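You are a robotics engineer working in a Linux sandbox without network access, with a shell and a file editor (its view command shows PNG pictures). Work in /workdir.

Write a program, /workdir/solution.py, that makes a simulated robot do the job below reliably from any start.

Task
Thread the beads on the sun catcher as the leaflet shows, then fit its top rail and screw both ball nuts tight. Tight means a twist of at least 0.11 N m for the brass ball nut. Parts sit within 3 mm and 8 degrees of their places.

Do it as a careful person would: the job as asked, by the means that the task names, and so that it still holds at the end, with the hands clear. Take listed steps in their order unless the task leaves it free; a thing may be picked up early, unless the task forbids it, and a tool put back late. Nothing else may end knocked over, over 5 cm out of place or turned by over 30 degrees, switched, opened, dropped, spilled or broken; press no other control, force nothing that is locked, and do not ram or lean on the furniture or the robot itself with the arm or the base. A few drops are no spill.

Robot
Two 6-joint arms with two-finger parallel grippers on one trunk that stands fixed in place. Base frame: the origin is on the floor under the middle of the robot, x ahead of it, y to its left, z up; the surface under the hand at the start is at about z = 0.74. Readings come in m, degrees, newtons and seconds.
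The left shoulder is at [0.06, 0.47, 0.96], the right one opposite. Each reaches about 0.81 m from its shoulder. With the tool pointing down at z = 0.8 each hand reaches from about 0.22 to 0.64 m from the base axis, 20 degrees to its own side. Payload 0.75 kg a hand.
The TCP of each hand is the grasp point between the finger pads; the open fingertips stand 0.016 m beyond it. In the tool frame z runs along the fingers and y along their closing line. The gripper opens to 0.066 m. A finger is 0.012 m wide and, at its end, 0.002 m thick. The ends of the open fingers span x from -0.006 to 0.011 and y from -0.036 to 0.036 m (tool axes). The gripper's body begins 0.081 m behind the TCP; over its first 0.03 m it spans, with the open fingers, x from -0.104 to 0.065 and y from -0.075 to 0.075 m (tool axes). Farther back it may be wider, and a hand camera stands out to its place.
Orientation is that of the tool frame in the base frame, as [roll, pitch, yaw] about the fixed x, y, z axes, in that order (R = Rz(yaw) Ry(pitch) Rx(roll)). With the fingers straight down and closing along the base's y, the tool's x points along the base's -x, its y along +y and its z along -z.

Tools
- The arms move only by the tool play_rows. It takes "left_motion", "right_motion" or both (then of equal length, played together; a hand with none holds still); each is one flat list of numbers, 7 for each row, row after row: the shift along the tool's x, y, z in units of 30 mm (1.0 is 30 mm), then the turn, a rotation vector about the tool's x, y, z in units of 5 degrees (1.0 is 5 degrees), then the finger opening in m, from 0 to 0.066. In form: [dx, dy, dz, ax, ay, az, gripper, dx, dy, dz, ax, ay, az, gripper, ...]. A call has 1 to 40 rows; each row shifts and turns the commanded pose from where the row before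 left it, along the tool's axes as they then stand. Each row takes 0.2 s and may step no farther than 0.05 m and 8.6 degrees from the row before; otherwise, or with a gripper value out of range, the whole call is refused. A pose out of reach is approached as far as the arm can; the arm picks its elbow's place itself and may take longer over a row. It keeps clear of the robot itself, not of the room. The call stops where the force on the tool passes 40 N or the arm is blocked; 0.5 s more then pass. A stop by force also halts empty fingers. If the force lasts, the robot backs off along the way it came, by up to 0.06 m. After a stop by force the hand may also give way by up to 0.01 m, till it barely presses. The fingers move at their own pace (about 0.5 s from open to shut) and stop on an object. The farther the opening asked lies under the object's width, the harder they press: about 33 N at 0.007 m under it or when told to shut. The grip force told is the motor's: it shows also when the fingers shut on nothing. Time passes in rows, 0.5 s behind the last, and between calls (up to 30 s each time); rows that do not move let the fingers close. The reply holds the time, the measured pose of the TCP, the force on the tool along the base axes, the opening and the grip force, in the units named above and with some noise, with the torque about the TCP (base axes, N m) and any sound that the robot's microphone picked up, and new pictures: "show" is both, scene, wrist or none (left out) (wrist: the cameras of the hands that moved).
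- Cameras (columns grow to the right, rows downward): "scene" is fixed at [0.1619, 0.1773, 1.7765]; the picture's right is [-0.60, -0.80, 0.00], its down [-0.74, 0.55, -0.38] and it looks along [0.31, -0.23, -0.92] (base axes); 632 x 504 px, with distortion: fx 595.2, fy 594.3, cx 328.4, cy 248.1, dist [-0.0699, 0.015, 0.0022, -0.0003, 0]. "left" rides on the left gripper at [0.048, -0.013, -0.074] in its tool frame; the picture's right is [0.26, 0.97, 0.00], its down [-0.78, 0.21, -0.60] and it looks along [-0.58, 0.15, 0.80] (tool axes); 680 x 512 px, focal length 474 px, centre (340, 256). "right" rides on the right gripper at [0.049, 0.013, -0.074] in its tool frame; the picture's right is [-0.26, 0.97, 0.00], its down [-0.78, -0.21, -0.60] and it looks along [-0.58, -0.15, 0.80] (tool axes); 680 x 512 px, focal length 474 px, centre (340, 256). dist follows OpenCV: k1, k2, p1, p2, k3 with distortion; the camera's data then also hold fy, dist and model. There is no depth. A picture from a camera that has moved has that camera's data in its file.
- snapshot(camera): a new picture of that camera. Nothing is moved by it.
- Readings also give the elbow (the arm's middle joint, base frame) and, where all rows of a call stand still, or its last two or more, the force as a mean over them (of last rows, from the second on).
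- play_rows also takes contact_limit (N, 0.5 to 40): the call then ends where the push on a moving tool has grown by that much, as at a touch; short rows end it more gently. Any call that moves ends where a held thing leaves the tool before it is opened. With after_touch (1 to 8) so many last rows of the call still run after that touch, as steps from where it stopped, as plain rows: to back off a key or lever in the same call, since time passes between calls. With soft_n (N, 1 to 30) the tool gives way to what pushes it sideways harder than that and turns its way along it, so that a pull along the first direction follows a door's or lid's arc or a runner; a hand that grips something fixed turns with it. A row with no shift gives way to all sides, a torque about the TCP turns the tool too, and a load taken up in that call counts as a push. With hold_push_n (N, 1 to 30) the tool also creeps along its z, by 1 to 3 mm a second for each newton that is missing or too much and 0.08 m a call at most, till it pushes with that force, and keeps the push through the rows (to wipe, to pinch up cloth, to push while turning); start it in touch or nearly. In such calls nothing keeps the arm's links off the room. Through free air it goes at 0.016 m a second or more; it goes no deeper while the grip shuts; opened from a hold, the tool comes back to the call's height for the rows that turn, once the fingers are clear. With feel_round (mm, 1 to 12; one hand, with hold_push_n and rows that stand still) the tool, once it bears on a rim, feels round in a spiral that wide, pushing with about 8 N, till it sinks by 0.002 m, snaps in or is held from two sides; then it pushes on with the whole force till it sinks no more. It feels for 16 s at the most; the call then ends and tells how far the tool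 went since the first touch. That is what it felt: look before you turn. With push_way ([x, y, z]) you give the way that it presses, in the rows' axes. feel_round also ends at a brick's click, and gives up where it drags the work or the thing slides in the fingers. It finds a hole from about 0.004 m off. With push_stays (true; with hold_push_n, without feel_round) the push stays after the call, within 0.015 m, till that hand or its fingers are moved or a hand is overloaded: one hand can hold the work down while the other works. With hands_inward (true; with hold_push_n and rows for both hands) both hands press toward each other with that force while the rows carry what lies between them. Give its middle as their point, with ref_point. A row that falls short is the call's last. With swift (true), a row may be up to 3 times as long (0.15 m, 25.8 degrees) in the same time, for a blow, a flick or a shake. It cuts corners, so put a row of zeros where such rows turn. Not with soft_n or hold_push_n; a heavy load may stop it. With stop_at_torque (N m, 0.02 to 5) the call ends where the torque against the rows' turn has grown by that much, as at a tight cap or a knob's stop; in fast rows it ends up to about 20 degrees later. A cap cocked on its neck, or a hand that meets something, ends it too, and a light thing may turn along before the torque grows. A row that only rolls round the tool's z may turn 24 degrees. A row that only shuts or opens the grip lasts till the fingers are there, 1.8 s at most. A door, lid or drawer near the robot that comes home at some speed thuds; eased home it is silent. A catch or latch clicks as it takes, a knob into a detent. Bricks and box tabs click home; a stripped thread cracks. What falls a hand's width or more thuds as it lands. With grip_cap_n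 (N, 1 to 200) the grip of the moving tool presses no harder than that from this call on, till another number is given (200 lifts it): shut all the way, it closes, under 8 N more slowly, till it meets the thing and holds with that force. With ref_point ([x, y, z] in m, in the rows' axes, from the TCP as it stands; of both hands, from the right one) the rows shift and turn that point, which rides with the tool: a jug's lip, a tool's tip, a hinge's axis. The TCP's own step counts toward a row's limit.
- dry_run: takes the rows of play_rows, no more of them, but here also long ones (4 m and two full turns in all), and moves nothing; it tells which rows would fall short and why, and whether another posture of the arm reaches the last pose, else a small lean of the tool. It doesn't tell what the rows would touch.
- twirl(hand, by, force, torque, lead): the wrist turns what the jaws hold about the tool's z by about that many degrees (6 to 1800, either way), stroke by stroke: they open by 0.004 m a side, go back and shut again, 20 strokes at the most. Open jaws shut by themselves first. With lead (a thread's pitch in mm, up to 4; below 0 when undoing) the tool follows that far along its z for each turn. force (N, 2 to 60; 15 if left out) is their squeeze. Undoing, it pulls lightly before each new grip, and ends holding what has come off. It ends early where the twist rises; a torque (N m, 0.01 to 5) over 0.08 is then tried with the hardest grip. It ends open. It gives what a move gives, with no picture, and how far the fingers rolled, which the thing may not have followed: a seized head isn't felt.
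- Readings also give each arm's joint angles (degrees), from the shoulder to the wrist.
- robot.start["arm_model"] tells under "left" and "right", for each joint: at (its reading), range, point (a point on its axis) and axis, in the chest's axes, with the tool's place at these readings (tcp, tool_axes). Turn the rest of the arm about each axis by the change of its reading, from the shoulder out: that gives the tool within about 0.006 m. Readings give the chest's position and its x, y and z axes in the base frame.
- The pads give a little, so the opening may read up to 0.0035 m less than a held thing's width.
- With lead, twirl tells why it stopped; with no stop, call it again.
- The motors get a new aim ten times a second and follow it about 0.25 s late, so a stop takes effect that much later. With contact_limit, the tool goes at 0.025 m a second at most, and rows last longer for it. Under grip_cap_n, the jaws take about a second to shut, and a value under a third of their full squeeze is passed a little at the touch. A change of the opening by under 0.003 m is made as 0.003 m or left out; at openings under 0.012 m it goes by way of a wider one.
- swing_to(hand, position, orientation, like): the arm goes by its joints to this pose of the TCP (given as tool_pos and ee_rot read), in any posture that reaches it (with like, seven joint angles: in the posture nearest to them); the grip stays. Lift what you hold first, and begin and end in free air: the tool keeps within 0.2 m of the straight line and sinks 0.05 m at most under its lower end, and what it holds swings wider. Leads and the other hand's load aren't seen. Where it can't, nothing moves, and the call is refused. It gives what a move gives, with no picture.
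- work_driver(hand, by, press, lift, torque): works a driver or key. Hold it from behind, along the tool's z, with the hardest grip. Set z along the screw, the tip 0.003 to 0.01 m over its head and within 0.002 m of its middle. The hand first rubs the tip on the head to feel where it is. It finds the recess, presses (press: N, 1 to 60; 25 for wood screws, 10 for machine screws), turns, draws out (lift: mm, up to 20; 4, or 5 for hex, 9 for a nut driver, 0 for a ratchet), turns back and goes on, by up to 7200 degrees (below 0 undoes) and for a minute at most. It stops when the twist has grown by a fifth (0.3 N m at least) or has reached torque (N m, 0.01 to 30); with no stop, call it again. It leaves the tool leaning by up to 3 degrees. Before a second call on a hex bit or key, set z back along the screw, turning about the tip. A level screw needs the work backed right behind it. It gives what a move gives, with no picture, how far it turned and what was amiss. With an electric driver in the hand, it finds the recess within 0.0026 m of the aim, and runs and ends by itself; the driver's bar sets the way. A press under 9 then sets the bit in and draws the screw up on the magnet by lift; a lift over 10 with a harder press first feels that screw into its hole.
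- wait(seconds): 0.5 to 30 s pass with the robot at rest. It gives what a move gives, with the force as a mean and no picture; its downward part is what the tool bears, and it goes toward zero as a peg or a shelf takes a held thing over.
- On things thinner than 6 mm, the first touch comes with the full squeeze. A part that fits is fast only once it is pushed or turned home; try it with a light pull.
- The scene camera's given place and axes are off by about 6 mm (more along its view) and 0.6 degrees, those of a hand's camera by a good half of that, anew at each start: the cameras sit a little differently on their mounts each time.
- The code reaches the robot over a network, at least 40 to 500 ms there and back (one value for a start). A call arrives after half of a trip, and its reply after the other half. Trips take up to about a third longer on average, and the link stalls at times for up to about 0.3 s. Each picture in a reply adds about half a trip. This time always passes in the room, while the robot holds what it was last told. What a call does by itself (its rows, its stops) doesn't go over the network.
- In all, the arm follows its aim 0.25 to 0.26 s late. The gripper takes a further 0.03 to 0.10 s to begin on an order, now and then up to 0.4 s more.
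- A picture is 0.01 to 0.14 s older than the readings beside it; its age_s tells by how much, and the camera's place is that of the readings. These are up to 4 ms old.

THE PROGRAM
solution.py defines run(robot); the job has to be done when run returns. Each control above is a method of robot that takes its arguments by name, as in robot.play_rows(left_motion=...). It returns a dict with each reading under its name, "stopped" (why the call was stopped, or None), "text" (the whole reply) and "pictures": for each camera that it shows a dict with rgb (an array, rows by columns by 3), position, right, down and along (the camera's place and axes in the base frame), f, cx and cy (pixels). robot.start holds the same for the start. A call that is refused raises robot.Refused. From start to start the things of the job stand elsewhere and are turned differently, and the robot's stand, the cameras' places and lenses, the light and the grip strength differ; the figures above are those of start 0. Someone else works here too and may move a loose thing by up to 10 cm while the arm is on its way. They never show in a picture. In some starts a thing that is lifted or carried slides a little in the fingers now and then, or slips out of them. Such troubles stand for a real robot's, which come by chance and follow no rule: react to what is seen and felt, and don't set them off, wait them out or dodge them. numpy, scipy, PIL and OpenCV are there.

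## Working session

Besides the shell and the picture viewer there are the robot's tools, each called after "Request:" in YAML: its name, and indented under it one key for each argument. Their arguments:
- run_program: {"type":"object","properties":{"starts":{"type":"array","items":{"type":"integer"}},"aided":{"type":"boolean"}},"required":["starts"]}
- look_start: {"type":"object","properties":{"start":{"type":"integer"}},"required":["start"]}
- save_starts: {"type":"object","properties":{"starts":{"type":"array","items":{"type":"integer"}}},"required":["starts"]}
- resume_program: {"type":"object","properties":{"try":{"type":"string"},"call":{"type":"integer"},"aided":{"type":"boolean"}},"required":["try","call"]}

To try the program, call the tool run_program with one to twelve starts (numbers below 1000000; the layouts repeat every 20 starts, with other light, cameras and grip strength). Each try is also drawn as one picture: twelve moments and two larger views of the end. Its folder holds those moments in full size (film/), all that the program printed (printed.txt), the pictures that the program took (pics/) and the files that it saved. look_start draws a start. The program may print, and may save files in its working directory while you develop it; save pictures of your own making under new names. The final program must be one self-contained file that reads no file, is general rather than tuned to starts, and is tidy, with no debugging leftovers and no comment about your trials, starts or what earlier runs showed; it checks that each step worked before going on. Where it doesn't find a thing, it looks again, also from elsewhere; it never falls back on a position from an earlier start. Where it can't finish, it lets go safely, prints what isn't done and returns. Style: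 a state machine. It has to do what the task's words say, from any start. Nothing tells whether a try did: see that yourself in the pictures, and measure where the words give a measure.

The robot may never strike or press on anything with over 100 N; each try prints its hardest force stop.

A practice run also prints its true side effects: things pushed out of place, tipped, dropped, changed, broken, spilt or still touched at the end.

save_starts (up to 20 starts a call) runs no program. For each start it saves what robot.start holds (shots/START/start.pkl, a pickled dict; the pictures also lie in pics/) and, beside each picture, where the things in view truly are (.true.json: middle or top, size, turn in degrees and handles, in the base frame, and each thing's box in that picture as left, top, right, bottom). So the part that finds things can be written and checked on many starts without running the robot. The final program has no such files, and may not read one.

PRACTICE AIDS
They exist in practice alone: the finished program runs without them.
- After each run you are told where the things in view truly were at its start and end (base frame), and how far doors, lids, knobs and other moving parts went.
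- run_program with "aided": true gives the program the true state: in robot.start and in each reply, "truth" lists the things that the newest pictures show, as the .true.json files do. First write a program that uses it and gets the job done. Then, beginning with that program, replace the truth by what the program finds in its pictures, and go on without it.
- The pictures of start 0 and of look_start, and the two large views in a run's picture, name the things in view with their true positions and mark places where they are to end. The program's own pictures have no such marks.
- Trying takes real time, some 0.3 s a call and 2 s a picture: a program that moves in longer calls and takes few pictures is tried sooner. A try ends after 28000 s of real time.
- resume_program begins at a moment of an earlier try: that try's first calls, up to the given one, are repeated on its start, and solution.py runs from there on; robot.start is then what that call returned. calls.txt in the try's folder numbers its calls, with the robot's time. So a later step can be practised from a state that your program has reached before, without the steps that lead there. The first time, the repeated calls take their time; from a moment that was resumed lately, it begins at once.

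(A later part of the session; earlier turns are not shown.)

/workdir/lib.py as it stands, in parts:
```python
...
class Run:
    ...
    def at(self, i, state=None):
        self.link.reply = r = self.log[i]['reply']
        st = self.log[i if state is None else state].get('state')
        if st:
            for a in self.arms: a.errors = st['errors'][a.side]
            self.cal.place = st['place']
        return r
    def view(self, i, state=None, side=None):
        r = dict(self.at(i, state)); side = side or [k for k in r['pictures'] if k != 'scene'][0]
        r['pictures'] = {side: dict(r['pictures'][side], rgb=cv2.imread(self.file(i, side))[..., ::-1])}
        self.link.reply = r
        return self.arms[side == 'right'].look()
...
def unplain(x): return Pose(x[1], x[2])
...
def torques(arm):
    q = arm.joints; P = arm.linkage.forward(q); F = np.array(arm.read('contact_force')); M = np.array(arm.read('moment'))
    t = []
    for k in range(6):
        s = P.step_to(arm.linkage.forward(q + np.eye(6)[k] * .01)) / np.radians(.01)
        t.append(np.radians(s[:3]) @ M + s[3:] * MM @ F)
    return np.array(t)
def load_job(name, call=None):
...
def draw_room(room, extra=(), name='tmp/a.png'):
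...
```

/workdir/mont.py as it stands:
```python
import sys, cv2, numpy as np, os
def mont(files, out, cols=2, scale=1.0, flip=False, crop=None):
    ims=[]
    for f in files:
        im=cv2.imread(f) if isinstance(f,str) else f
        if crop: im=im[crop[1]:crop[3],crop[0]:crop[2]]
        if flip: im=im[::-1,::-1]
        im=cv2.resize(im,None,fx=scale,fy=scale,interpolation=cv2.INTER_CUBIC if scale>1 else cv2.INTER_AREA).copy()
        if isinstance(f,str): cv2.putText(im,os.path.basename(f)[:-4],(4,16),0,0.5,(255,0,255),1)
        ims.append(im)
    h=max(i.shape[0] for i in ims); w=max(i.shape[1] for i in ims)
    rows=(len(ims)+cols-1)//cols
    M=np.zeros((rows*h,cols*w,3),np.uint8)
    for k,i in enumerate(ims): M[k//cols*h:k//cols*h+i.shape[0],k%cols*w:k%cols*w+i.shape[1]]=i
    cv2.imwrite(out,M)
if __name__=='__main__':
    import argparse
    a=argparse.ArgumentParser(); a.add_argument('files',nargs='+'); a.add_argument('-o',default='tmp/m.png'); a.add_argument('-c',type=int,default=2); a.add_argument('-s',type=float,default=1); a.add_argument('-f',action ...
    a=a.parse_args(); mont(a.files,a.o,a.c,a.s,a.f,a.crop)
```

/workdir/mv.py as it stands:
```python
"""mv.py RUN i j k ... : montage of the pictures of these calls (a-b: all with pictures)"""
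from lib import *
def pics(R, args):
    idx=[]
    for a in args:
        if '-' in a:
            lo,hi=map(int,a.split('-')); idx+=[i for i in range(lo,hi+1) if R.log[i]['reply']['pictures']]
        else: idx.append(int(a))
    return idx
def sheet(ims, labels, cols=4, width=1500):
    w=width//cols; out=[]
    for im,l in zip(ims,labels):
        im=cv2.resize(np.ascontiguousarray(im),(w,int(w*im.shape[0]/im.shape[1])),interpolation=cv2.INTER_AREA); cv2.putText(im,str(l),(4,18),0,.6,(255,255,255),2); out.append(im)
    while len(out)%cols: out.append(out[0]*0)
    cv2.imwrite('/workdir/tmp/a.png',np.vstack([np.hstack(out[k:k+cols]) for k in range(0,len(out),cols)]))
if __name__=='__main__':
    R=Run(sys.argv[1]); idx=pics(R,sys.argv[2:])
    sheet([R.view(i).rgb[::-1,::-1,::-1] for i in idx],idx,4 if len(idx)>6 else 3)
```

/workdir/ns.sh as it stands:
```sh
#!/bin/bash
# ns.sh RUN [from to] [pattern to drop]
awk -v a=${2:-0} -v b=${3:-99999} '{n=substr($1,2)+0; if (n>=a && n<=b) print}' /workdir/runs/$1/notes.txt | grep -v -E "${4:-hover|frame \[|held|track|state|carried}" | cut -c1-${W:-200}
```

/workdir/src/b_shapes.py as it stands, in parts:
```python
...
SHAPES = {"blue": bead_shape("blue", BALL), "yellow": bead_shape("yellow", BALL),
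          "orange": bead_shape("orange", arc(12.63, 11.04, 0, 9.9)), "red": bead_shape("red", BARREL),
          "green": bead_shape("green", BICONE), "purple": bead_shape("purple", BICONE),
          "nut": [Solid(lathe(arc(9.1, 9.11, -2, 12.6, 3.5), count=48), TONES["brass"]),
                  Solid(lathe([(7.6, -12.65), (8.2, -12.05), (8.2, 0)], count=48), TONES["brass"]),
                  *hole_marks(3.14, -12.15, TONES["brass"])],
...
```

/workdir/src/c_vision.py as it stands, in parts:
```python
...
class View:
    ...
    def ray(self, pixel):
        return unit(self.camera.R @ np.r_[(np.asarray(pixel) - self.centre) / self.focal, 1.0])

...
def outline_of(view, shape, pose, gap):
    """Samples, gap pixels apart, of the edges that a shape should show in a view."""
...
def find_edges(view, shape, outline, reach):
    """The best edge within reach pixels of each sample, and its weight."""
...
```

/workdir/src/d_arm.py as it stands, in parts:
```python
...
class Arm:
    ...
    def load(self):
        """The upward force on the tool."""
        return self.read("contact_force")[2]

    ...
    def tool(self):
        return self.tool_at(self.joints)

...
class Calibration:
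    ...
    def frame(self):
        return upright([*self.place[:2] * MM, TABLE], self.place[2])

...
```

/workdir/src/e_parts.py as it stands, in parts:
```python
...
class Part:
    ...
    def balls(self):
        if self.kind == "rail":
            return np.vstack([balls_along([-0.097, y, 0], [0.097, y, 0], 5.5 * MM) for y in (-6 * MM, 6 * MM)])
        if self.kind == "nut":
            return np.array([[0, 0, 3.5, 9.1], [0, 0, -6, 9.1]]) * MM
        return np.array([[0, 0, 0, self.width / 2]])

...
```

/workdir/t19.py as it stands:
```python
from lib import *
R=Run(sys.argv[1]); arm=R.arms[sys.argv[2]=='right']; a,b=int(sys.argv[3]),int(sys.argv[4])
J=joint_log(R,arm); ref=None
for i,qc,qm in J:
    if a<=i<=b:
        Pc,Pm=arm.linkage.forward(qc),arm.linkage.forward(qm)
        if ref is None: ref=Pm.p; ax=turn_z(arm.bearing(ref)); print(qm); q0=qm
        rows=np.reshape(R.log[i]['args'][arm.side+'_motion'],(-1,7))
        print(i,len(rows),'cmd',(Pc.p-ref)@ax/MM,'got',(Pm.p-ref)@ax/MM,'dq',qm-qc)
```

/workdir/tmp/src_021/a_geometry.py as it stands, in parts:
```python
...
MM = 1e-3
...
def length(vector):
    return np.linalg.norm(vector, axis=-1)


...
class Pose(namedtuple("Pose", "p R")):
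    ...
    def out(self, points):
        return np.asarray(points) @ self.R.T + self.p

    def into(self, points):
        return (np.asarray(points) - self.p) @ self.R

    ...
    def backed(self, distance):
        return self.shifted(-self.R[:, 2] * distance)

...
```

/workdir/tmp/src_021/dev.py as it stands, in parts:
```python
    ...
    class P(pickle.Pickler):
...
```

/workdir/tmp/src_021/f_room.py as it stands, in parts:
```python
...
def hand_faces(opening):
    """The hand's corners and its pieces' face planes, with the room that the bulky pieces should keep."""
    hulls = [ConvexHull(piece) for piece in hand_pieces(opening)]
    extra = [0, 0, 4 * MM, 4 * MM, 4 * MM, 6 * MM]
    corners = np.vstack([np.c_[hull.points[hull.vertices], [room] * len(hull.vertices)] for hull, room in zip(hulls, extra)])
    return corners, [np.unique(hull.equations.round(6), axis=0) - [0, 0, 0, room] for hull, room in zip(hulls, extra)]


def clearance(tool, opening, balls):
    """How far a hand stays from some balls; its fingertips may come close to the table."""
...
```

View /workdir/tmp/a.png

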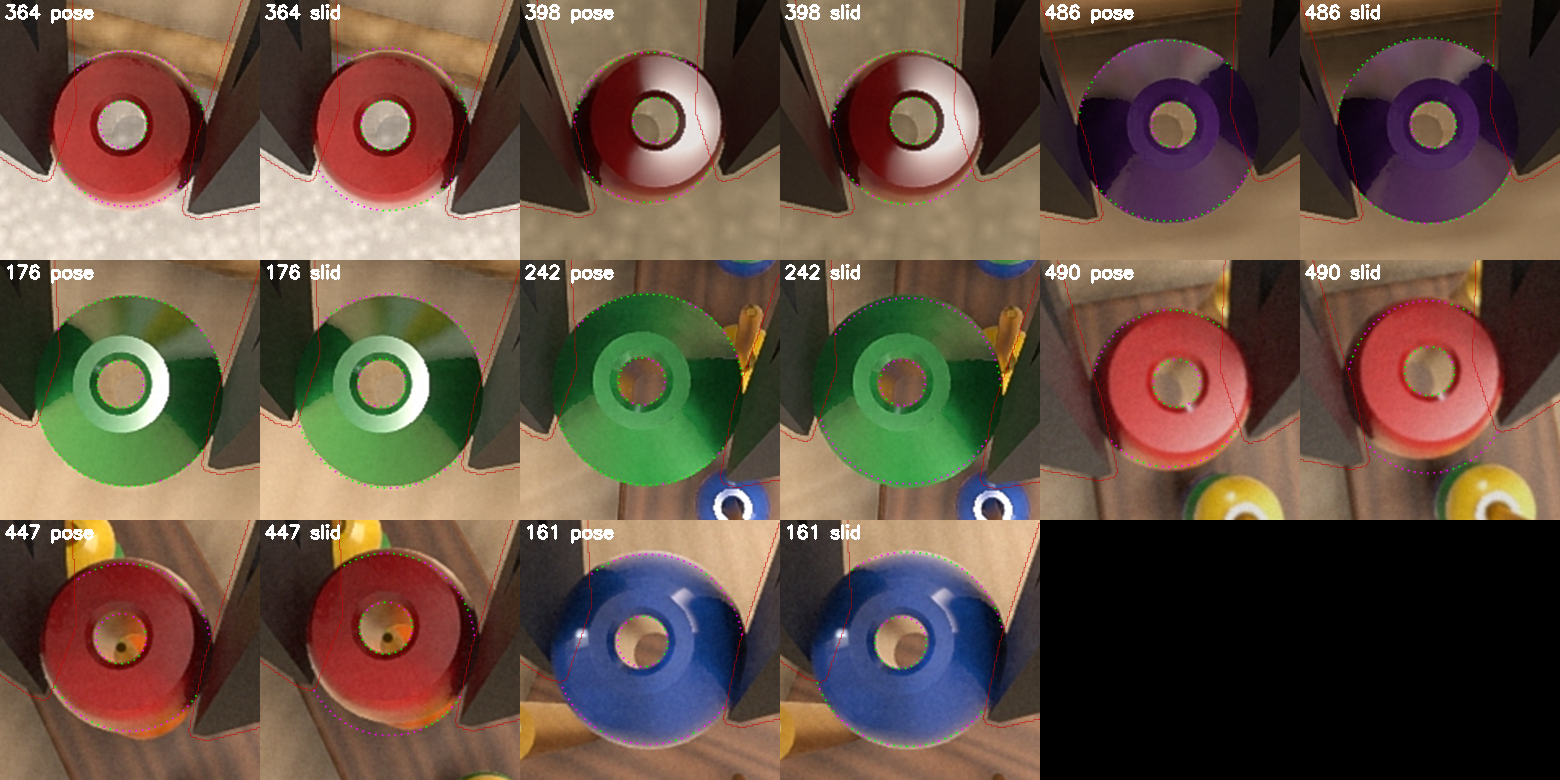

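```bash
cd /workdir && cat > t21.py <<'E'
from lib import *
from collections import defaultdict
D=defaultdict(list)
for name in sys.argv[1:]:
    R=Run(name)
    for i,e in enumerate(R.log):
        for tag,what,d in e['notes']:
            if tag in('held','track') and 'take' in e['stack'] and d['kind'] not in('rail','nut'):
                v=R.view(i); P=unplain(d['pose']); S=SHAPES[d['kind']]
                o=outline_of(v,S,P,3); ed,w=find_edges(v,S,o,4)
                off=np.sum((ed-o.pixels)*o.normals,1)*v.camera.into(P.out(o.points))[:,2]/v.focal/MM
                for k in set(o.piece):
                    m=(o.piece==k)&(w>0)
                    if m.sum()>12:
                        A=np.c_[np.ones(m.sum()),o.normals[m]]; r=off[m]
                        wt=np.ones(len(r))
                        for _ in range(5):
                            c=np.linalg.solve(A.T@(A*wt[:,None])+np.diag([0,1,1]),A.T@(wt*r)); wt=1/(1+((A@c-r)/.1)**2)
                        D[d['kind'],tag,k].append(c[0])
for k in sorted(D): print(k,len(D[k]),np.round(np.percentile(D[k],[10,50,90]),2))
E
python t21.py 022_start1 022_start5 022_start2 021_start0 021_start8
```

```text
('blue', 'held', np.int64(0)) 14 [-0.02  0.08  0.13]
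('blue', 'held', np.int64(2)) 11 [0.08 0.13 0.16]
('blue', 'track', np.int64(0)) 14 [-0.07 -0.03  0.02]
('blue', 'track', np.int64(1)) 1 [-0.16 -0.16 -0.16]
('blue', 'track', np.int64(2)) 12 [0.02 0.06 0.1 ]
('green', 'held', np.int64(0)) 11 [0.   0.08 0.13]
('green', 'held', np.int64(1)) 1 [-0.14 -0.14 -0.14]
('green', 'held', np.int64(3)) 9 [0.12 0.16 0.2 ]
('green', 'track', np.int64(0)) 12 [-0.03  0.06  0.13]
('green', 'track', np.int64(1)) 1 [-0.13 -0.13 -0.13]
('green', 'track', np.int64(3)) 11 [-0.01  0.04  0.1 ]
('orange', 'held', np.int64(0)) 2 [0.06 0.09 0.13]
('orange', 'held', np.int64(2)) 2 [0.16 0.17 0.18]
('orange', 'track', np.int64(0)) 2 [-0.06 -0.02  0.03]
('orange', 'track', np.int64(2)) 2 [-0.01  0.02  0.05]
('purple', 'held', np.int64(0)) 4 [0.06 0.1  0.18]
('purple', 'held', np.int64(3)) 4 [0.11 0.13 0.16]
('purple', 'track', np.int64(0)) 4 [0.07 0.12 0.16]
('purple', 'track', np.int64(3)) 4 [0.03 0.05 0.08]
('red', 'held', np.int64(0)) 6 [-0.02  0.06  0.17]
('red', 'held', np.int64(2)) 6 [0.12 0.16 0.19]
('red', 'track', np.int64(0)) 6 [-0.2  -0.03  0.08]
('red', 'track', np.int64(2)) 5 [0.01 0.05 0.12]
('yellow', 'held', np.int64(0)) 7 [0.06 0.15 0.21]
('yellow', 'held', np.int64(2)) 7 [0.1  0.14 0.17]
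('yellow', 'track', np.int64(0)) 7 [-0.08  0.1   0.18]
('yellow', 'track', np.int64(2)) 7 [-0.03  0.06  0.11]
```

```bash
cd /workdir && W=160 ./ns.sh 022_start2 0 484 "hover|frame \[|held|state|carried|check|\] in " | sed 's/  */ /g'; python - <<'E'
from lib import *
R,job,st=load_job('022_start2',465); draw_room(job.room)
E
```

```text
[25 55s] calibrated 16 [ 442.39 -149.16 58.64] [-0.1 0.19 -0.71 0.02 -1.6 3.12 1.83 -0.51 -2.66 -0.33 -0.05 0.68 2.16 -1.12 -2.54] [ 0.8 0.22 -0.52 
[38 82s] surveyed 18 ['rail', 'nut', 'nut']
[38 82s] frame plan inf 83.192 ('right', (29.965, 20, 0.022), array([ 0.33, -0.13, 0.74]), 88.642, 0.014)
[50 107s] rod at [ 6.34 -0.8 9.51]
[58 117s] lifted [-2.37 -3.22 15.23] 0.003
[70 132s] set down [-1.76 -0.06 0.89] [-2.6 -0.86 -5.32]
[75 145s] frame now [ 385.61 -138.04 70.98]
[79 159s] frame now [ 385.25 -138.93 70.76]
[79 159s] chosen Step(kind='green', x=0, z=31.9) right [ 0.35 -0.32 0.75]
[81 166s] track green bead [ 344.63 -325.2 749.9 ] 0 [68. 0. 0. 7. 0. 0.] [77 0 0 18 0 0]
[81 166s] mounting 10.553 [(-3.083, -25, 0.036), (85.472, -25, 0.036)]
[85 171s] track green bead [ 344.52 -324.85 749.92] 0 [76. 0. 0. 9. 0. 0.] [98 0 0 24 0 0]
[88 175s] grasp green bead (-3.083, -25, 0.036) at [3.52 1.09 9.33] left -0.457
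[99 196s] over [ 0.03 -1.05 2.84] lean 1.029
[102 201s] over [-1.09 0.11 2.41] lean 1.120
[107 206s] touch False [ 0.86 -0.28 -10.63] [-1.0, 0.3, 1.1]
[111 214s] chosen Step(kind='blue', x=40, z=31.9) left [0.38 0.15 0.75]
[113 220s] track blue bead [383.25 147.59 749.85] 0 [54. 0. 17. 0. 0.] [75 0 19 0 0]
[113 220s] mounting 30.518 [(-174.926, -30, 0.035), (100.622, -30, 0.035)]
[118 232s] track blue bead [383.95 147.06 749.89] 0 [69. 0. 18. 0. 0.] [90 0 23 0 0]
[121 236s] grasp blue bead (-174.926, -30, 0.035) at [ 5.47 0.63 10.3 ] left -0.543
[139 274s] over [-3.27 -1.12 4.28] lean 12.256
[151 291s] over [-1.05 -0.67 1.67] lean 2.153
[155 297s] over [-0.18 -0.24 2.83] lean 2.050
[159 302s] touch False [ -0. -0.38 -10.75] [1.4, -0.1, 1.0]
[163 312s] chosen Step(kind='blue', x=-40, z=31.9) left [0.46 0.16 0.75]
[164 318s] TROUBLE the blue bead isn't where it was
[182 363s] surveyed 16 ['rail', 'nut', 'nut']
[182 363s] chosen Step(kind='blue', x=-40, z=31.9) left [0.53 0.19 0.75]
[184 375s] track blue bead [530.31 189.21 754.84] 0 [53. 12. 0. 0. 0.] [78 19 0 0 0]
[184 375s] mounting 59.669 [(109.154, -40, 0.035), (95.759, -40, 0.035)]
[192 388s] track blue bead [530.43 188.87 754.85] 0 [55. 0. 17. 0. 0.] [90 0 23 0 0]
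[195 392s] grasp blue bead (109.154, -40, 0.035) at [ 5.2 -1.71 9.57] left -1.209
[211 423s] TROUBLE the left arm stopped: out of reach
[219 435s] put blue bead left -0.141 lean 12.411
[237 482s] surveyed 16 ['rail', 'nut', 'nut']
[237 482s] chosen Step(kind='blue', x=-40, z=31.9) left [0.43 0.02 0.75]
[239 492s] track blue bead [432.46 20.64 749.83] 0 [56. 15. 0. 0. 0.] [71 15 0 0 0]
[239 492s] mounting 113.418 [(-90.343, 40, 0.035), (-64.237, 40, 0.035)]
[243 498s] track blue bead [432.29 21.1 749.76] 0 [68. 12. 0. 0. 0.] [109 19 0 0 0]
[246 502s] grasp blue bead (-90.343, 40, 0.035) at [4.29 3.04 9.15] left -0.281
[265 536s] over [-0.15 -0.91 2.95] lean 1.666
[273 549s] TROUBLE the frame isn't where it was
[282 563s] put blue bead left 0.143 lean 3.361
[300 606s] surveyed 16 ['rail', 'nut', 'nut']
[300 606s] chosen Step(kind='blue', x=-40, z=31.9) left [0.53 0.19 0.75]
[302 618s] track blue bead [527.89 185.79 754.83] 0 [60. 10. 0. 0. 0.] [70 17 0 0 0]
[302 618s] mounting 59.165 [(98.717, -40, 0.035), (95.811, -40, 0.035)]
[307 625s] track blue bead [527.5 186. 754.83] 0 [49. 0. 19. 0. 0.] [89 0 23 0 0]
[310 629s] grasp blue bead (98.717, -40, 0.035) at [ 4.68 -2.36 9.19] left -1.526
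[330 664s] over [-1.59 -0.44 5.33] lean 5.707
[340 678s] over [0.46 0.49 1.78] lean 1.645
[348 690s] over [0.75 0.36 3.79] lean 1.759
[356 703s] over [0.16 0.7 3.59] lean 1.638
[360 708s] touch False [ 1.1 0.47 -9.93] [0.7, 1.7, 2.4]
[364 718s] chosen Step(kind='yellow', x=0, z=51.7) right [ 0.42 -0.32 0.75]
[366 726s] track yellow bead [ 424.15 -315.23 754.79] 0 [53. 0. 17. 0. 0.] [73 0 19 0 0]
[366 726s] mounting 6.566 [(52.988, -25, 0.035), (85.622, -25, 0.035)]
[370 733s] track yellow bead [ 424.04 -315.28 754.85] 0 [73. 0. 15. 0. 0.] [90 0 23 0 0]
[373 737s] grasp yellow bead (52.988, -25, 0.035) at [ 2.87 -1.49 8.4 ] left -1.019
[383 756s] over [-0.49 -0.61 4.39] lean 1.536
[387 760s] touch False [ 0.54 -0. -9.48] [-1.8, -0.1, 2.2]
[391 768s] chosen Step(kind='green', x=-40, z=51.7) right [0.34 0.02 0.75]
[392 775s] track green bead [336.17 16.84 749.91] 0 [70. 0. 0. 15. 0. 0.] [74 0 0 18 0 0]
[392 775s] mounting 10.166 [(170.406, -25, 0.036), (23.445, -25, 0.036)]
[412 800s] track green bead [336.39 16.72 749.87] 0 [80. 0. 0. 17. 0. 0.] [95 0 0 23 0 0]
[413 801s] grasp green bead (170.406, -25, 0.036) at [-7.21 1.3 28.95] left 21.728
[413 801s] TROUBLE the fingers don't get down around the green bead
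[431 846s] surveyed 14 ['rail', 'nut', 'nut']
[431 846s] chosen Step(kind='green', x=40, z=51.7) left [0.34 0.02 0.75]
[432 856s] track green bead [336.65 16.48 749.95] 0 [61. 0. 0. 18. 0. 0.] [75 0 0 18 0 0]
[432 856s] mounting 27.718 [(-148.609, -30, 0.036), (100.672, -30, 0.036)]
[437 862s] track green bead [336.55 16.43 749.96] 0 [96. 0. 0. 20. 0. 0.] [98 0 0 24 0 0]
[440 866s] grasp green bead (-148.609, -30, 0.036) at [ 5.48 -1.01 10.69] left -0.197
[457 901s] over [-0.57 0.11 2.43] lean 2.254
[461 906s] touch False [ 0.79 0.04 -9.92] [-0.6, 0.5, 1.8]
[465 916s] chosen Step(kind='green', x=-40, z=51.7) left [0.41 0.24 0.75]
[466 924s] track green bead [415.72 241.03 754.89] 0 [63. 0. 14. 0. 0. 0.] [76 0 18 0 0 0]
[466 924s] mounting inf None
[466 924s] regrasp inf None
[466 924s] TROUBLE the green bead can't be got at
[484 972s] surveyed 13 ['rail', 'nut', 'nut']
[484 972s] chosen Step(kind='green', x=-40, z=51.7) right [0.42 0.24 0.75]
```

View /workdir/tmp/a.png

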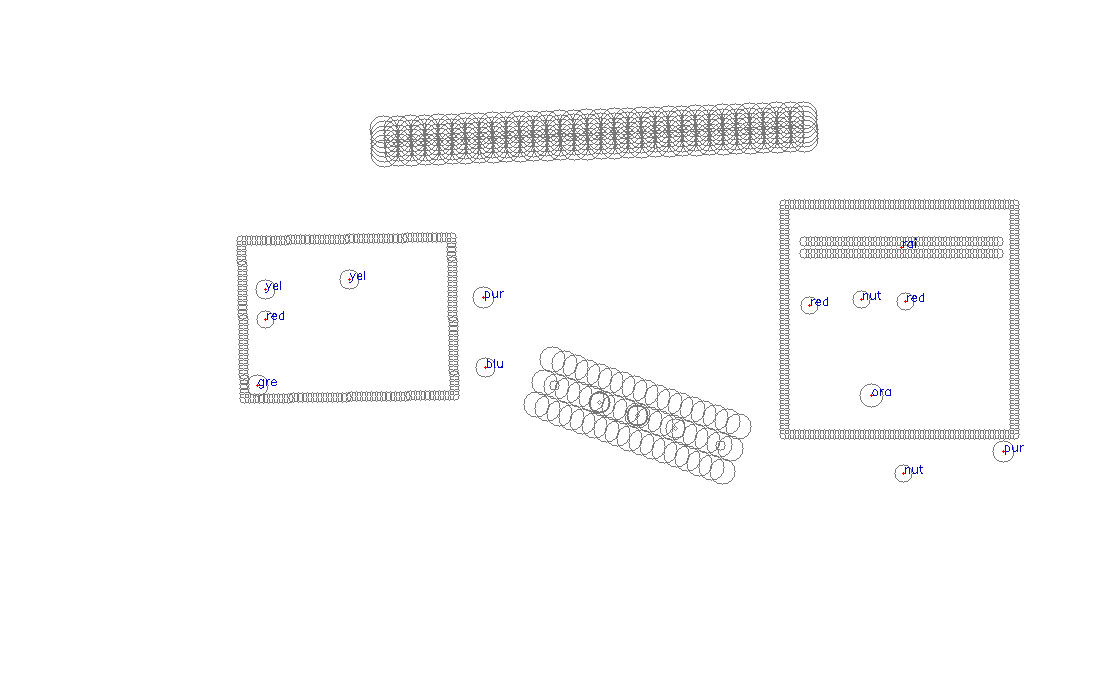

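```bash
cd /workdir && W=160 ./ns.sh 022_start2 38 75 "hover|frame \[|state" | sed 's/  */ /g'; python t19.py 022_start2 right 393 400 | sed 's/  */ /g'; python - <<'E'
from lib import *
R=Run('022_start2')
for i in list(range(394,414,4))+[413]: print(i,R.log[i]['reply']['right_contact_force'],[k for k in R.log[i]['reply'] if not k.startswith(('left_','right_'))])
print(R.log[400]['reply']['text'][:300])
E
rm tmp/a.png; python mv.py 022_start2 47-75 412 466
```

```text
[38 82s] surveyed 18 ['rail', 'nut', 'nut']
[38 82s] frame plan inf 83.192 ('right', (29.965, 20, 0.022), array([ 0.33, -0.13, 0.74]), 88.642, 0.014)
[50 107s] rod at [ 6.34 -0.8 9.51]
[58 117s] lifted [-2.37 -3.22 15.23] 0.003
[59 118s] carried [ -0.09 -4.8 -14.96]
[60 120s] carried [ 0.65 -0.18 0.41]
[61 122s] stopped stopped in row 4 (right hand): the held thing left the tool; the commanded pose is now the measured one
[61 122s] carried [ 4.55 3.06 10.16]
[62 123s] carried [ 2.44 -2.11 -3.7 ]
[63 125s] carried [-0.21 0.91 -0.93]
[70 132s] set down [-1.76 -0.06 0.89] [-2.6 -0.86 -5.32]
[75 145s] frame now [ 385.61 -138.04 70.98]
[ 68.74 49.99 66. -26.11 66.18 -87.28]
393 2 cmd [ 1.6 1.32 10.84] got [0. 0. 0.] dq [-0.01 1.78 -1.17 -0.13 0.93 0.19]
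394 5 cmd [-0.42 2.11 -0.6 ] got [2.55 2.38 3.1 ] dq [ 0.1 0.1 -0.89 -0.26 0.57 -0.38]
395 4 cmd [ -4.92 0.13 -19.42] got [ 0.58 -1.62 -13.5 ] dq [-0.13 0.16 -1.48 -0.24 0.83 -0.44]
396 5 cmd [ -6.22 0.98 -20.46] got [ -0.29 -0.51 -13.1 ] dq [-0.15 0.02 -1.56 -0.08 0.93 -0.35]
397 5 cmd [ -6.79 0.97 -21.28] got [ -2.96 -3.08 -13.7 ] dq [-0.34 -0.27 -0.97 -0.26 0.9 -0.77]
398 5 cmd [ -6.56 1.17 -21.73] got [ -1.92 -2.48 -13.8 ] dq [-0.32 -0.25 -1.1 -0.23 0.84 -0.26]
399 5 cmd [ -6.99 1.8 -22.74] got [ -1.48 -2.46 -13.6 ] dq [-0.41 -0.31 -1.26 -0.19 0.9 -0.44]
400 5 cmd [ -7. 2.84 -23.53] got [ -1.39 -2.41 -13.9 ] dq [-0.49 -0.42 -1.11 -0.32 0.77 -0.17]
394 [0.2, 0.7, 1.7] ['stopped', 'text', 'clock', "right joints allow a turn about the tool's z of", 'chest position', 'chest axes', 'truth', 'pictures']
398 [0.0, -2.5, 6.8] ['stopped', 'text', 'clock', "right joints allow a turn about the tool's z of", 'chest position', 'chest axes', 'truth', 'pictures']
402 [2.1, -0.7, 9.5] ['stopped', 'text', 'clock', "right joints allow a turn about the tool's z of", 'chest position', 'chest axes', 'truth', 'pictures']
406 [2.8, 1.2, 10.3] ['stopped', 'text', 'clock', "right joints allow a turn about the tool's z of", 'chest position', 'chest axes', 'truth', 'pictures']
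410 [2.0, 0.3, 10.1] ['stopped', 'text', 'clock', "right joints allow a turn about the tool's z of", 'chest position', 'chest axes', 'truth', 'pictures']
413 [2.4, 1.0, 11.0] ['stopped', 'text', 'clock', 'right hand out of reach, approached as far as the arm can', "right joints allow a turn about the tool's z of", 'chest position', 'chest axes', 'truth', 'pictures']
clock: 787.8
left_tool_pos: [0.314, 0.4175, 1.0085]
left_ee_rot: [-178.3, -0.9, 165.7]
left_contact_force: [0.6, 0.7, -0.4]
left_moment: [-0.01, -0.05, 0.02]
left_opening: 0.0658
left_grasp_force: 0.0
left_joint angles: [10.4, -17.1, 0.0, 117.9, 1.7, 80.3, -4.2]
left_elbow: [0.029, 0.476, 1.264]
rig
```

View /workdir/tmp/a.png

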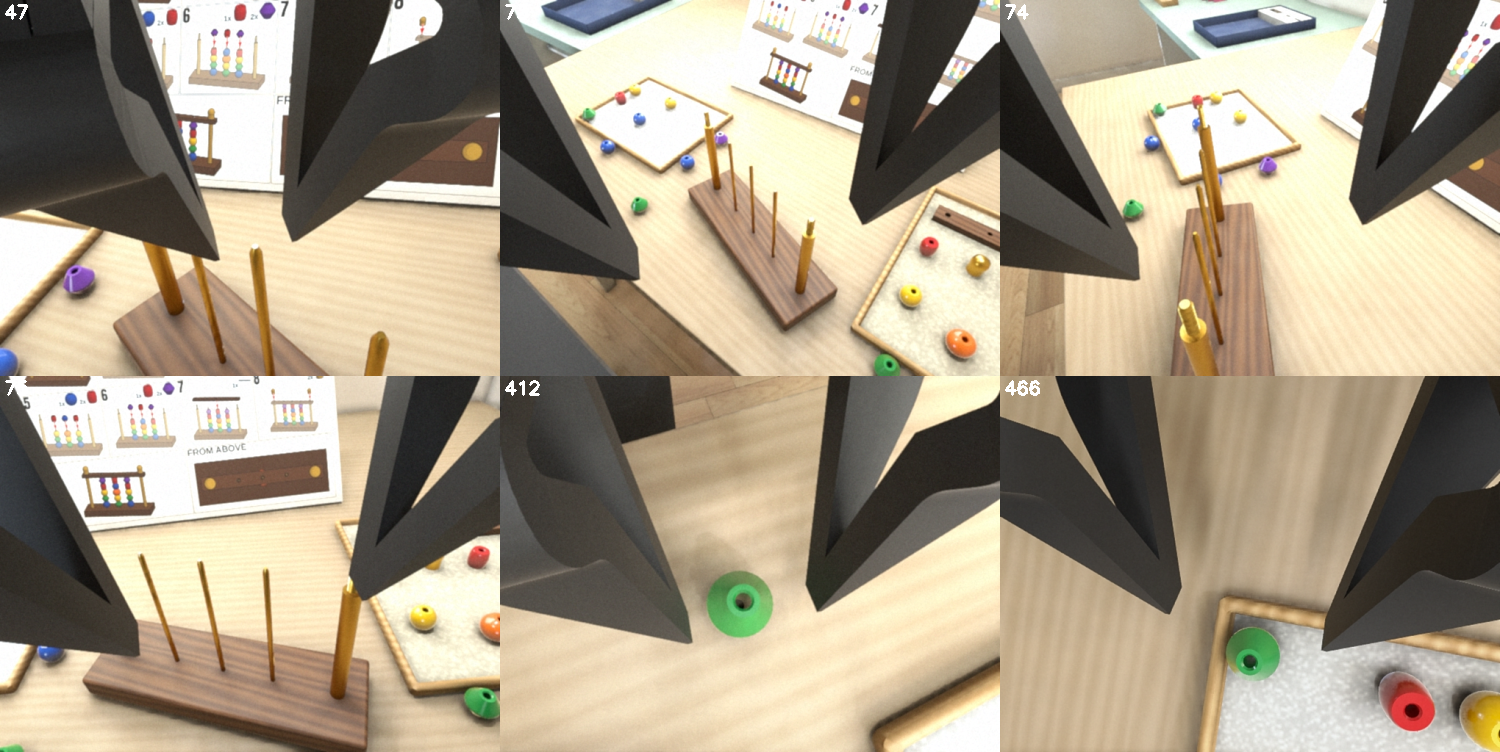

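```bash
cd /workdir && python - <<'E'
from lib import *
R,job,st=load_job('022_start2',392); arm=R.arms[1]
for i in (393,394,398,402,406,410,413):
    r=R.at(i); F=np.array(r['right_contact_force']); M=np.array(r['right_moment'])
    print(i,F,M,'lever',np.cross(F,M)/(F@F),'tau',torques(arm),arm.tool.p, clearance(arm.tool,.036,job.room.balls(job.part)))
print(R.log[413]['reply']['right hand out of reach, approached as far as the arm can'])
print(job.room.frame.out([[-.088,0,.143],[.088,0,.143]]), arm.tool.backed(.2).p, r['right_elbow'], job.room.near_edge)
print([ (t['name'],t['centre']) for i in (391,431) for t in R.log[i]['reply']['truth'] if 'frame' in t['name']])
for i in range(50,60): print(i,R.log[i]['stack'][-3:],R.at(i)['right_tool_pos'],R.log[i]['reply']['right_contact_force'],np.reshape(R.log[i]['args']['right_motion'],(-1,7))[:,:3].sum(0)*30)
E
```

```text
393 [ 1.   5.2 -1.9] [ 0.04  0.   -0.05] lever [-0.01 -0.   -0.01] tau [ 0.88  0.12 -1.16  0.15 -1.1   0.06] [0.33 0.02 0.79] 0.012116192043264026
394 [0.2 0.7 1.7] [-0.05  0.07 -0.01] lever [-0.04 -0.02  0.01] tau [ 0.08 -0.97 -0.62 -0.09 -0.07 -0.02] [0.33 0.02 0.8 ] 0.015726735187137273
398 [ 0.  -2.5  6.8] [0.1  0.84 0.17] lever [-0.12  0.01  0.  ] tau [-0.51 -3.01 -0.85  0.1   0.51 -0.21] [0.33 0.02 0.78] 0.00497318567288637
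402 [ 2.1 -0.7  9.5] [0.2  1.49 0.33] lever [-0.15  0.01  0.03] tau [-0.85 -4.76 -2.23  0.09  0.04 -0.39] [0.33 0.02 0.78] 0.004707271751518739
406 [ 2.8  1.2 10.3] [0.09 1.7  0.07] lever [-0.15  0.01  0.04] tau [-0.92 -5.38 -2.95  0.23 -0.13 -0.21] [0.33 0.02 0.78] 0.00362916746263838
410 [ 2.   0.3 10.1] [0.08 1.63 0.02] lever [-0.16  0.01  0.03] tau [-0.84 -5.09 -2.54  0.32  0.09 -0.16] [0.33 0.02 0.78] 0.003685258630306283
413 [ 2.4  1.  11. ] [ 0.1   1.62 -0.01] lever [-0.14  0.01  0.03] tau [-0.87 -5.74 -3.07  0.22 -0.06 -0.12] [0.33 0.02 0.78] 0.00378003070116616
row 2 (row 2: the arm would meet the robot's body; short by 0.003 m and 0.0 degrees)
[[ 0.35 -0.22  0.88]
 [ 0.41 -0.05  0.88]] [0.24 0.03 0.96] [0.1582, -0.221, 1.1089] 0.2600000000000001
[('sun catcher frame', [0.374, -0.137, 0.812]), ('sun catcher frame', [0.374, -0.137, 0.812])]
50 ['sink', 'shift', 'play'] [0.4367, -0.1591, 0.8682] [0.2, -0.1, 0.9] [ 1.85 -0.15  6.04]
51 ['carry_frame', 'set_grip', 'play'] [0.4364, -0.1603, 0.867] [-0.8, -0.5, 1.8] [0. 0. 0.]
52 ['rise_to', 'shift', 'play'] [0.4327, -0.1636, 0.8675] [2.6, 1.5, -4.1] [ -5.03   0.41 -16.44]
53 ['rise_to', 'shift', 'play'] [0.4285, -0.1672, 0.8741] [-0.5, 0.2, -8.8] [ -5.     0.41 -16.34]
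54 ['rise_to', 'shift', 'play'] [0.4294, -0.1663, 0.8854] [0.0, 0.9, -7.7] [ -3.17   0.26 -10.35]
55 ['rise_to', 'shift', 'play'] [0.4304, -0.1654, 0.886] [0.3, 1.2, -6.7] [ 1.33 -0.11  4.34]
56 ['rise_to', 'shift', 'play'] [0.4327, -0.1634, 0.887] [2.2, 1.2, -5.8] [ 1.52 -0.13  4.98]
57 ['rise_to', 'shift', 'play'] [0.4337, -0.1622, 0.8868] [1.2, 0.6, -5.3] [ 1.88 -0.15  6.15]
58 ['rise_to', 'shift', 'play'] [0.434, -0.162, 0.8836] [0.3, -0.9, -4.6] [ 1.85 -0.15  6.05]
59 ['carry_frame', 'move', 'play'] [0.4133, -0.1603, 0.8678] [3.3, 3.5, -6.1] [14.91 15.24 -2.75]
```

```bash
cd /workdir && ls runs/022_start2/film | head -20; rm tmp/a.png; python - <<'E'
import cv2,numpy as np,glob
f=sorted(glob.glob('runs/022_start2/film/*'))
a=cv2.imread('start0/pics/000_scene.png'); b=cv2.imread(f[-1]); c=cv2.imread(f[-2]); print(a.shape,b.shape,c.shape)
h=504; ims=[cv2.resize(x,(int(x.shape[1]*h/x.shape[0]),h)) for x in (a,b,c)]
cv2.imwrite('tmp/a.png',np.hstack(ims))
E
```

```text
00_0s.png
01_38s.png
02_89s.png
03_125s.png
04_204s.png
05_290s.png
06_453s.png
07_621s.png
08_768s.png
09_901s.png
10_1113s.png
11_1279s.png
(504, 632, 3) (400, 640, 3) (400, 640, 3)
```

View /workdir/tmp/a.png

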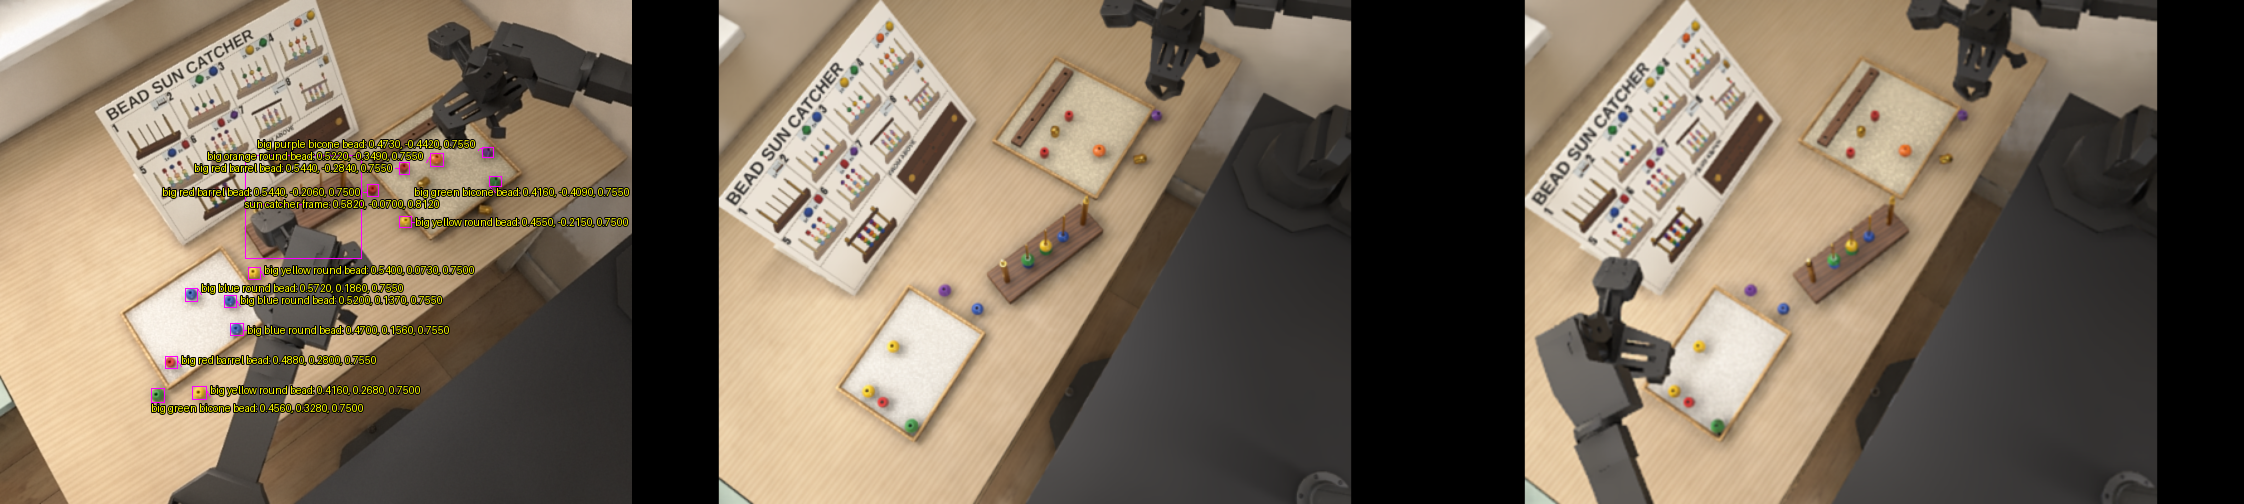

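```bash
cd /workdir && python - <<'E'
from lib import *
import json
J=json.load(open('start0/pics/000_scene.json')); im=cv2.imread('start0/pics/000_scene.png').astype(float)
Rm=np.c_[J['right'],J['down'],J['along']]; p=np.array(J['position'])
K=np.array([[J['f'],0,J['cx']],[0,J['fy'],J['cy']],[0,0,1]])
for u in (300,340,400,450,500,560,600):
    col=im[:,u]; ch=col[:,2]-col[:,0]
    v=max(k for k in range(150,500) if ch[k]>9)
    n=cv2.undistortPoints(np.array([[[u,v]]],float),K,np.array(J['dist']))[0,0]; ray=Rm@np.r_[n,1]
    print(u,v,[(p+ray*(z-p[2])/ray[2]) for z in (.81,.833)])
for name in ('022_start1','022_start2','022_start5'):
    R=Run(name); worst=[]
    for i in range(len(R.log)):
        R.at(i)
        for arm in R.arms:
            c=arm.tool.out(hand_faces(.036)[0][:,:3]); d=length(np.maximum(c[:,[0,2]]-[.18,.833],0)).min()
            worst.append((round(d,3),i,arm.side))
    print(name,sorted(worst)[:40:6])
E
```

```text
300 499 [array([0.18, 0.22, 0.81]), array([0.18, 0.22, 0.83])]
340 467 [array([0.18, 0.14, 0.81]), array([0.18, 0.14, 0.83])]
400 409 [array([0.19, 0.01, 0.81]), array([0.19, 0.02, 0.83])]
450 381 [array([ 0.18, -0.08,  0.81]), array([ 0.18, -0.07,  0.83])]
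500 341 [array([ 0.18, -0.19,  0.81]), array([ 0.18, -0.18,  0.83])]
560 292 [array([ 0.18, -0.33,  0.81]), array([ 0.18, -0.32,  0.83])]
600 260 [array([ 0.18, -0.43,  0.81]), array([ 0.18, -0.42,  0.83])]
022_start1 [(np.float64(0.01), 760, 'right'), (np.float64(0.019), 742, 'right'), (np.float64(0.022), 737, 'right'), (np.float64(0.024), 755, 'right'), (np.float64(0.033), 296, 'left'), (np.float64(0.079), 645, 'right'), (np.float64(0.081), 677, 'left')]
022_start2 [(np.float64(0.0), 434, 'left'), (np.float64(0.0), 440, 'left'), (np.float64(0.01), 394, 'right'), (np.float64(0.011), 401, 'right'), (np.float64(0.011), 408, 'right'), (np.float64(0.011), 414, 'right'), (np.float64(0.057), 115, 'left')]
022_start5 [(np.float64(0.061), 567, 'right'), (np.float64(0.071), 379, 'left'), (np.float64(0.074), 378, 'left'), (np.float64(0.075), 485, 'right'), (np.float64(0.076), 483, 'right'), (np.float64(0.077), 444, 'left'), (np.float64(0.079), 192, 'left')]
```

```bash
cd /workdir && W=190 ./ns.sh 022_start5 538 720 "hover|frame \[|state|carried" | sed 's/  */ /g'; rm tmp/a.png; python mv.py 022_start5 657-697
```

```text
[538 1006s] check [350.14 -58.43 -28.47] [ 0.22 0.3 -0.01 0.42 0.21 0.21] [28. 0. 5. 0. 0. 0.] [46 0 10 0 0 0] absent: [0. 0. 0. 0. 0. 0.]
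[538 1006s] chosen Step(kind='rail', x=0, z=129.7) right [ 0.49 -0.35 0.75]
[540 1014s] track rail [ 494.46 -349.7 750.19] 0 [106. 14. 0. 0. 0. 15. 0. 0. 15. 0. 0.] [135 15 0 0 0 15 0 0 19 0 0]
[540 1014s] mounting 10.513 [(89.878, 0, 0.036), (-28.473, 0, 0.036)]
[545 1020s] track rail [ 494.37 -349.72 750.32] 0 [136. 17. 0. 0. 0. 16. 0. 17. 0. 0. 0.] [174 18 0 0 0 19 0 24 0 0 0]
[547 1023s] grasp rail (89.878, 0, 0.036) at [ 3.72 0.69 11.23] left -1.045
[549 1026s] held rail 21.4 [ 0.13 -0.37 -0.03 0.13 -0.25 -0.28] [ 3.85 -0.25 10.95] [128. 8. 0. 0. 0. 13. 0. 14. 0. 0. 0.] [167 19 0 0 0 20 0 27 0 0 0] 39
[550 1034s] held rail 21.4 [ 0.06 -0.13 -0.05 0.03 -0.02 0.03] [ 3.76 -0.3 11.2 ] [213. 15. 0. 0. 0. 18. 0. 16. 0. 0. 0.] [283 19 0 0 0 20 0 27 0 0 0] 39
[551 1037s] held rail 21.4 [ 0.12 -0. 0.01 0.06 0.02 -0.05] [ 3.82 -0.28 11.15] [161. 16. 0. 0. 0. 16. 0. 9. 0. 0. 0.] [281 19 0 0 0 20 0 27 0 0 0] 39
[555 1043s] held rail 21.4 [ 0.05 0.09 -0. 0.01 -0. -0.05] [ 3.83 -0.28 11.09] [193. 18. 0. 0. 0. 19. 0. 18. 0. 0. 0.] [281 19 0 0 0 20 0 27 0 0 0] 1 
[555 1043s] over [ 88.31 -0.1 147.98 -87.69 0.03 147.79] [0.33 0.31]
[563 1051s] held rail 21.4 [ 0.23 0.08 -0.01 -0.03 -0.03 0.05] [ 3.8 -0.32 11.15] [195. 3. 0. 0. 0. 16. 0. 17. 0. 0. 0.] [283 19 0 0 0 20 0 27 0 0 0] 39
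[563 1051s] down [ 88.7 -0.28 124.93 -87.3 -0.44 125.34] [-0.5, -0.3, 10.1]
[566 1059s] check [350.02 -58.09 -28.46] [ 0.98 -0.72 0.14 0.47 -0.18 0.62] [88. 0. 0. 10. 0. 6. 0. 8. 0. 8. 0.] [115 0 0 13 0 12 0 11 0 11 0] absent: [6. 0. 0. 2
[566 1059s] chosen Step(kind='nut', x=-88, z=152.950) right [ 0.28 -0.37 0.75]
[567 1062s] track nut [ 275.15 -372.94 748.99] 87 [33. 36. 0. 0.] [37 44 0 0]
[567 1062s] mounting 5.333 [(24.227, 0, 0.032), (144.873, 0, 0.032)]
[567 1062s] regrasp 19.379 ((7.350, -32, 0.032), array([ 0.44, -0.35, 0.76]), 57.493, 50.0)
[568 1067s] track nut [ 275.29 -372.7 748.96] 86 [29. 31. 0. 0.] [38 43 0 0]
[572 1073s] track nut [ 275.24 -373. 748.96] 87 [33. 38. 0. 0.] [47 52 0 0]
[575 1076s] grasp nut (7.350, -32, 0.032) at [3.66 0.85 8.76] left -1.050
[577 1080s] held nut 17.1 [-0.44 -0.83 0.68 -0. 0.1 0.09] [3.66 0.1 8.85] [20. 26. 0. 0.] [33 43 0 0] 39 9
[578 1087s] held nut 17.3 [ 0.31 0.47 -0.29 -0.09 -0.06 -0.15] [3.57 0.04 8.7 ] [15. 37. 0. 0.] [34 43 0 0] 1 8
[582 1091s] put nut left -0.021 lean 5.107
[585 1101s] track nut [ 436.43 -353.71 757.65] 0 [46. 5. 0. 0.] [58 22 0 0]
[585 1101s] mounting 5.333 [(17.136, 0, 0.032), (144.873, 0, 0.032)]
[589 1106s] track nut [ 436.37 -353.64 757.73] 0 [42. 22. 0. 0.] [66 32 0 0]
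[592 1110s] grasp nut (17.136, 0, 0.032) at [0.61 0.8 7.47] left -1.033
[594 1114s] held nut 16.6 [-0. -0.02 -0.12 -0.18 -0.06 -0.34] [ 0.43 -0.06 7.13] [15. 28. 0. 0.] [36 30 0 0] 1 -2
[595 1120s] held nut 15.7 [ 0.4 -1.77 0.04 -0.18 -0.03 -0.13] [ 0.26 -0.08 7. ] [ 4. 20. 0. 0.] [36 28 0 0] 39 31 SLID [ 0.12 3.29 -0.01 -1.59 -0.06 0.16] [19. 24. 0. 0.]
[596 1122s] held nut 15.7 [0.53 0.35 0.01 0.04 0.01 0.04] [-1.12 -0.1 7.33] [24. 26. 0. 0.] [33 26 0 0] 1 -4
[596 1122s] TROUBLE the nut has turned in the fingers
[598 1129s] held nut 15.7 [ 0.02 0.04 -0.02 -0.1 0.01 -0.12] [-1.23 -0.1 7.2 ] [15. 25. 0. 0.] [33 26 0 0] 1 -4
[602 1134s] put nut left -1.768 lean 3.791
[621 1181s] surveyed 2 ['nut', 'nut']
[621 1181s] chosen Step(kind='nut', x=-88, z=152.950) right [ 0.44 -0.35 0.75]
[623 1188s] track nut [ 436.25 -352.2 757.66] 0 [46. 5. 0. 0.] [61 23 0 0]
[623 1188s] mounting 5.333 [(17.353, 0, 0.032), (144.860, 0, 0.032)]
[627 1193s] track nut [ 436.15 -352.15 757.73] 0 [40. 22. 0. 0.] [66 31 0 0]
[630 1197s] grasp nut (17.353, 0, 0.032) at [0.66 0.9 7.78] left -0.728
[632 1200s] held nut 16.5 [ 0.49 0.36 0.01 -0.16 -0. -0.26] [ 0.5 -0. 7.51] [11. 27. 0. 0.] [33 29 0 0] 39 10
[633 1207s] held nut 16.5 [ 0.05 0.13 -0.01 -0.05 0.05 -0.02] [0.46 0.04 7.49] [19. 23. 0. 0.] [34 29 0 0] 1 9
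[634 1208s] held nut 16.5 [ 0.2 -0.15 -0. 0.11 -0.01 0.1 ] [0.57 0.03 7.59] [15. 28. 0. 0.] [35 30 0 0] 1 -7
[640 1215s] felt 0.040 [-1.4, 0.3, 5.0]
[647 1225s] held nut 16.3 [-0.3 0.32 -0.03 0.01 -0.01 -0.02] [0.56 0.02 7.62] [11. 20. 0. 0.] [33 29 0 0] 39 4
[647 1225s] over [-0.26 -0.25 3.83] lean 0.753
[651 1229s] touch True [ 0.24 0.16 -2.77] [-1.7, -0.5, 7.6]
[652 1230s] held nut 16.3 [ 0.25 0.35 -0.06 -0.02 -0.04 -0.1 ] [ 0.53 -0.03 7.52] [13. 24. 0. 0.] [32 28 0 0] 39 4
[652 1230s] in [ 1.16 0.11 -2.69] 0.398 [-1.1, -0.8, 7.6]
[653 1235s] started [-0.62 1.37 -4.07] [-1.6, -0.3, 7.1]
[657 1244s] check [350.14 -58.69 -28.05] [-0.02 0.04 -0.03 -0.1 -0.05 -0.22] [15. 14. 0. 0.] [17 16 0 0] absent: [4. 1. 0. 0.]
[657 1244s] chosen Step(kind='nut', x=88, z=152.950) right [ 0.41 -0.26 0.75]
[658 1248s] track nut [ 414.84 -255.82 753.95] 87 [30. 30. 0. 0.] [36 44 0 0]
[658 1248s] mounting 8.0 [(71.084, 0, 0.032), (125.141, 0, 0.032)]
[658 1248s] regrasp 22.308 ((90.062, 10, 0.040), array([ 0.41, -0.29, 0.75]), -32.816, 9.999)
[659 1254s] track nut [ 414.73 -255.74 753.93] 87 [30. 34. 0. 0.] [38 44 0 0]
[664 1261s] track nut [ 414.71 -256.13 753.96] 90 [29. 41. 0. 0.] [48 58 0 0]
[667 1265s] grasp nut (90.062, 10, 0.040) at [4.5 0.49 8.81] left -1.006
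[669 1268s] held nut 26.2 [-1.67 1.32 -1.95 0.31 -0.35 -0.1 ] [ 4.81 -0.35 8.71] [ 8. 21. 11. 0.] [39 48 25 0] 39 38 SLID [ 5.57 -14.57 3.45 2.09 -0.19 -3.94] [25. 36. 0. 0.]
[670 1276s] held nut 26.2 [-0.04 0.17 0.06 0.03 -0.01 0.06] [ 6.62 -0.2 4.92] [18. 42. 0. 0.] [36 52 0 0] 1 0
[674 1280s] put nut left 1.672 lean 79.510
[677 1288s] track nut [ 412.13 -293.21 753.92] 86 [30. 36. 0. 0.] [38 41 0 0]
[677 1288s] mounting 5.333 [(26.626, 0, 0.032), (125.141, 0, 0.032)]
[677 1288s] regrasp 22.015 ((87.071, 48, 0.032), array([ 0.41, -0.29, 0.76]), 47.183, 31.999)
[678 1295s] track nut [ 410.23 -305.01 757.68] 0 [13. 4. 0. 0.] [42 47 0 0]
[678 1295s] TROUBLE the nut isn't where it was
[696 1340s] surveyed 1 ['nut']
[696 1340s] chosen Step(kind='nut', x=88, z=152.950) right [ 0.41 -0.29 0.75]
[698 1346s] track nut [ 411.85 -293.65 753.97] 86 [29. 35. 0. 0.] [39 41 0 0]
[698 1346s] mounting 5.333 [(26.588, 0, 0.032), (125.101, 0, 0.032)]
[698 1346s] regrasp 21.136 ((86.621, 48, 0.032), array([ 0.41, -0.29, 0.76]), 47.183, 31.999)
[699 1353s] track nut [ 409.61 -305.46 757.65] 0 [17. 5. 0. 0.] [42 47 0 0]
[699 1353s] TROUBLE the nut isn't where it was
[718 1401s] surveyed 1 ['nut']
[718 1401s] chosen Step(kind='nut', x=88, z=152.950) right [ 0.41 -0.29 0.75]
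[720 1407s] track nut [ 411.64 -293.59 753.97] 86 [30. 37. 0. 0.] [39 42 0 0]
[720 1407s] mounting 5.333 [(26.609, 0, 0.032), (125.120, 0, 0.032)]
[720 1407s] regrasp 21.906 ((87.011, 48, 0.032), array([ 0.41, -0.29, 0.76]), 47.183, 31.999)
```

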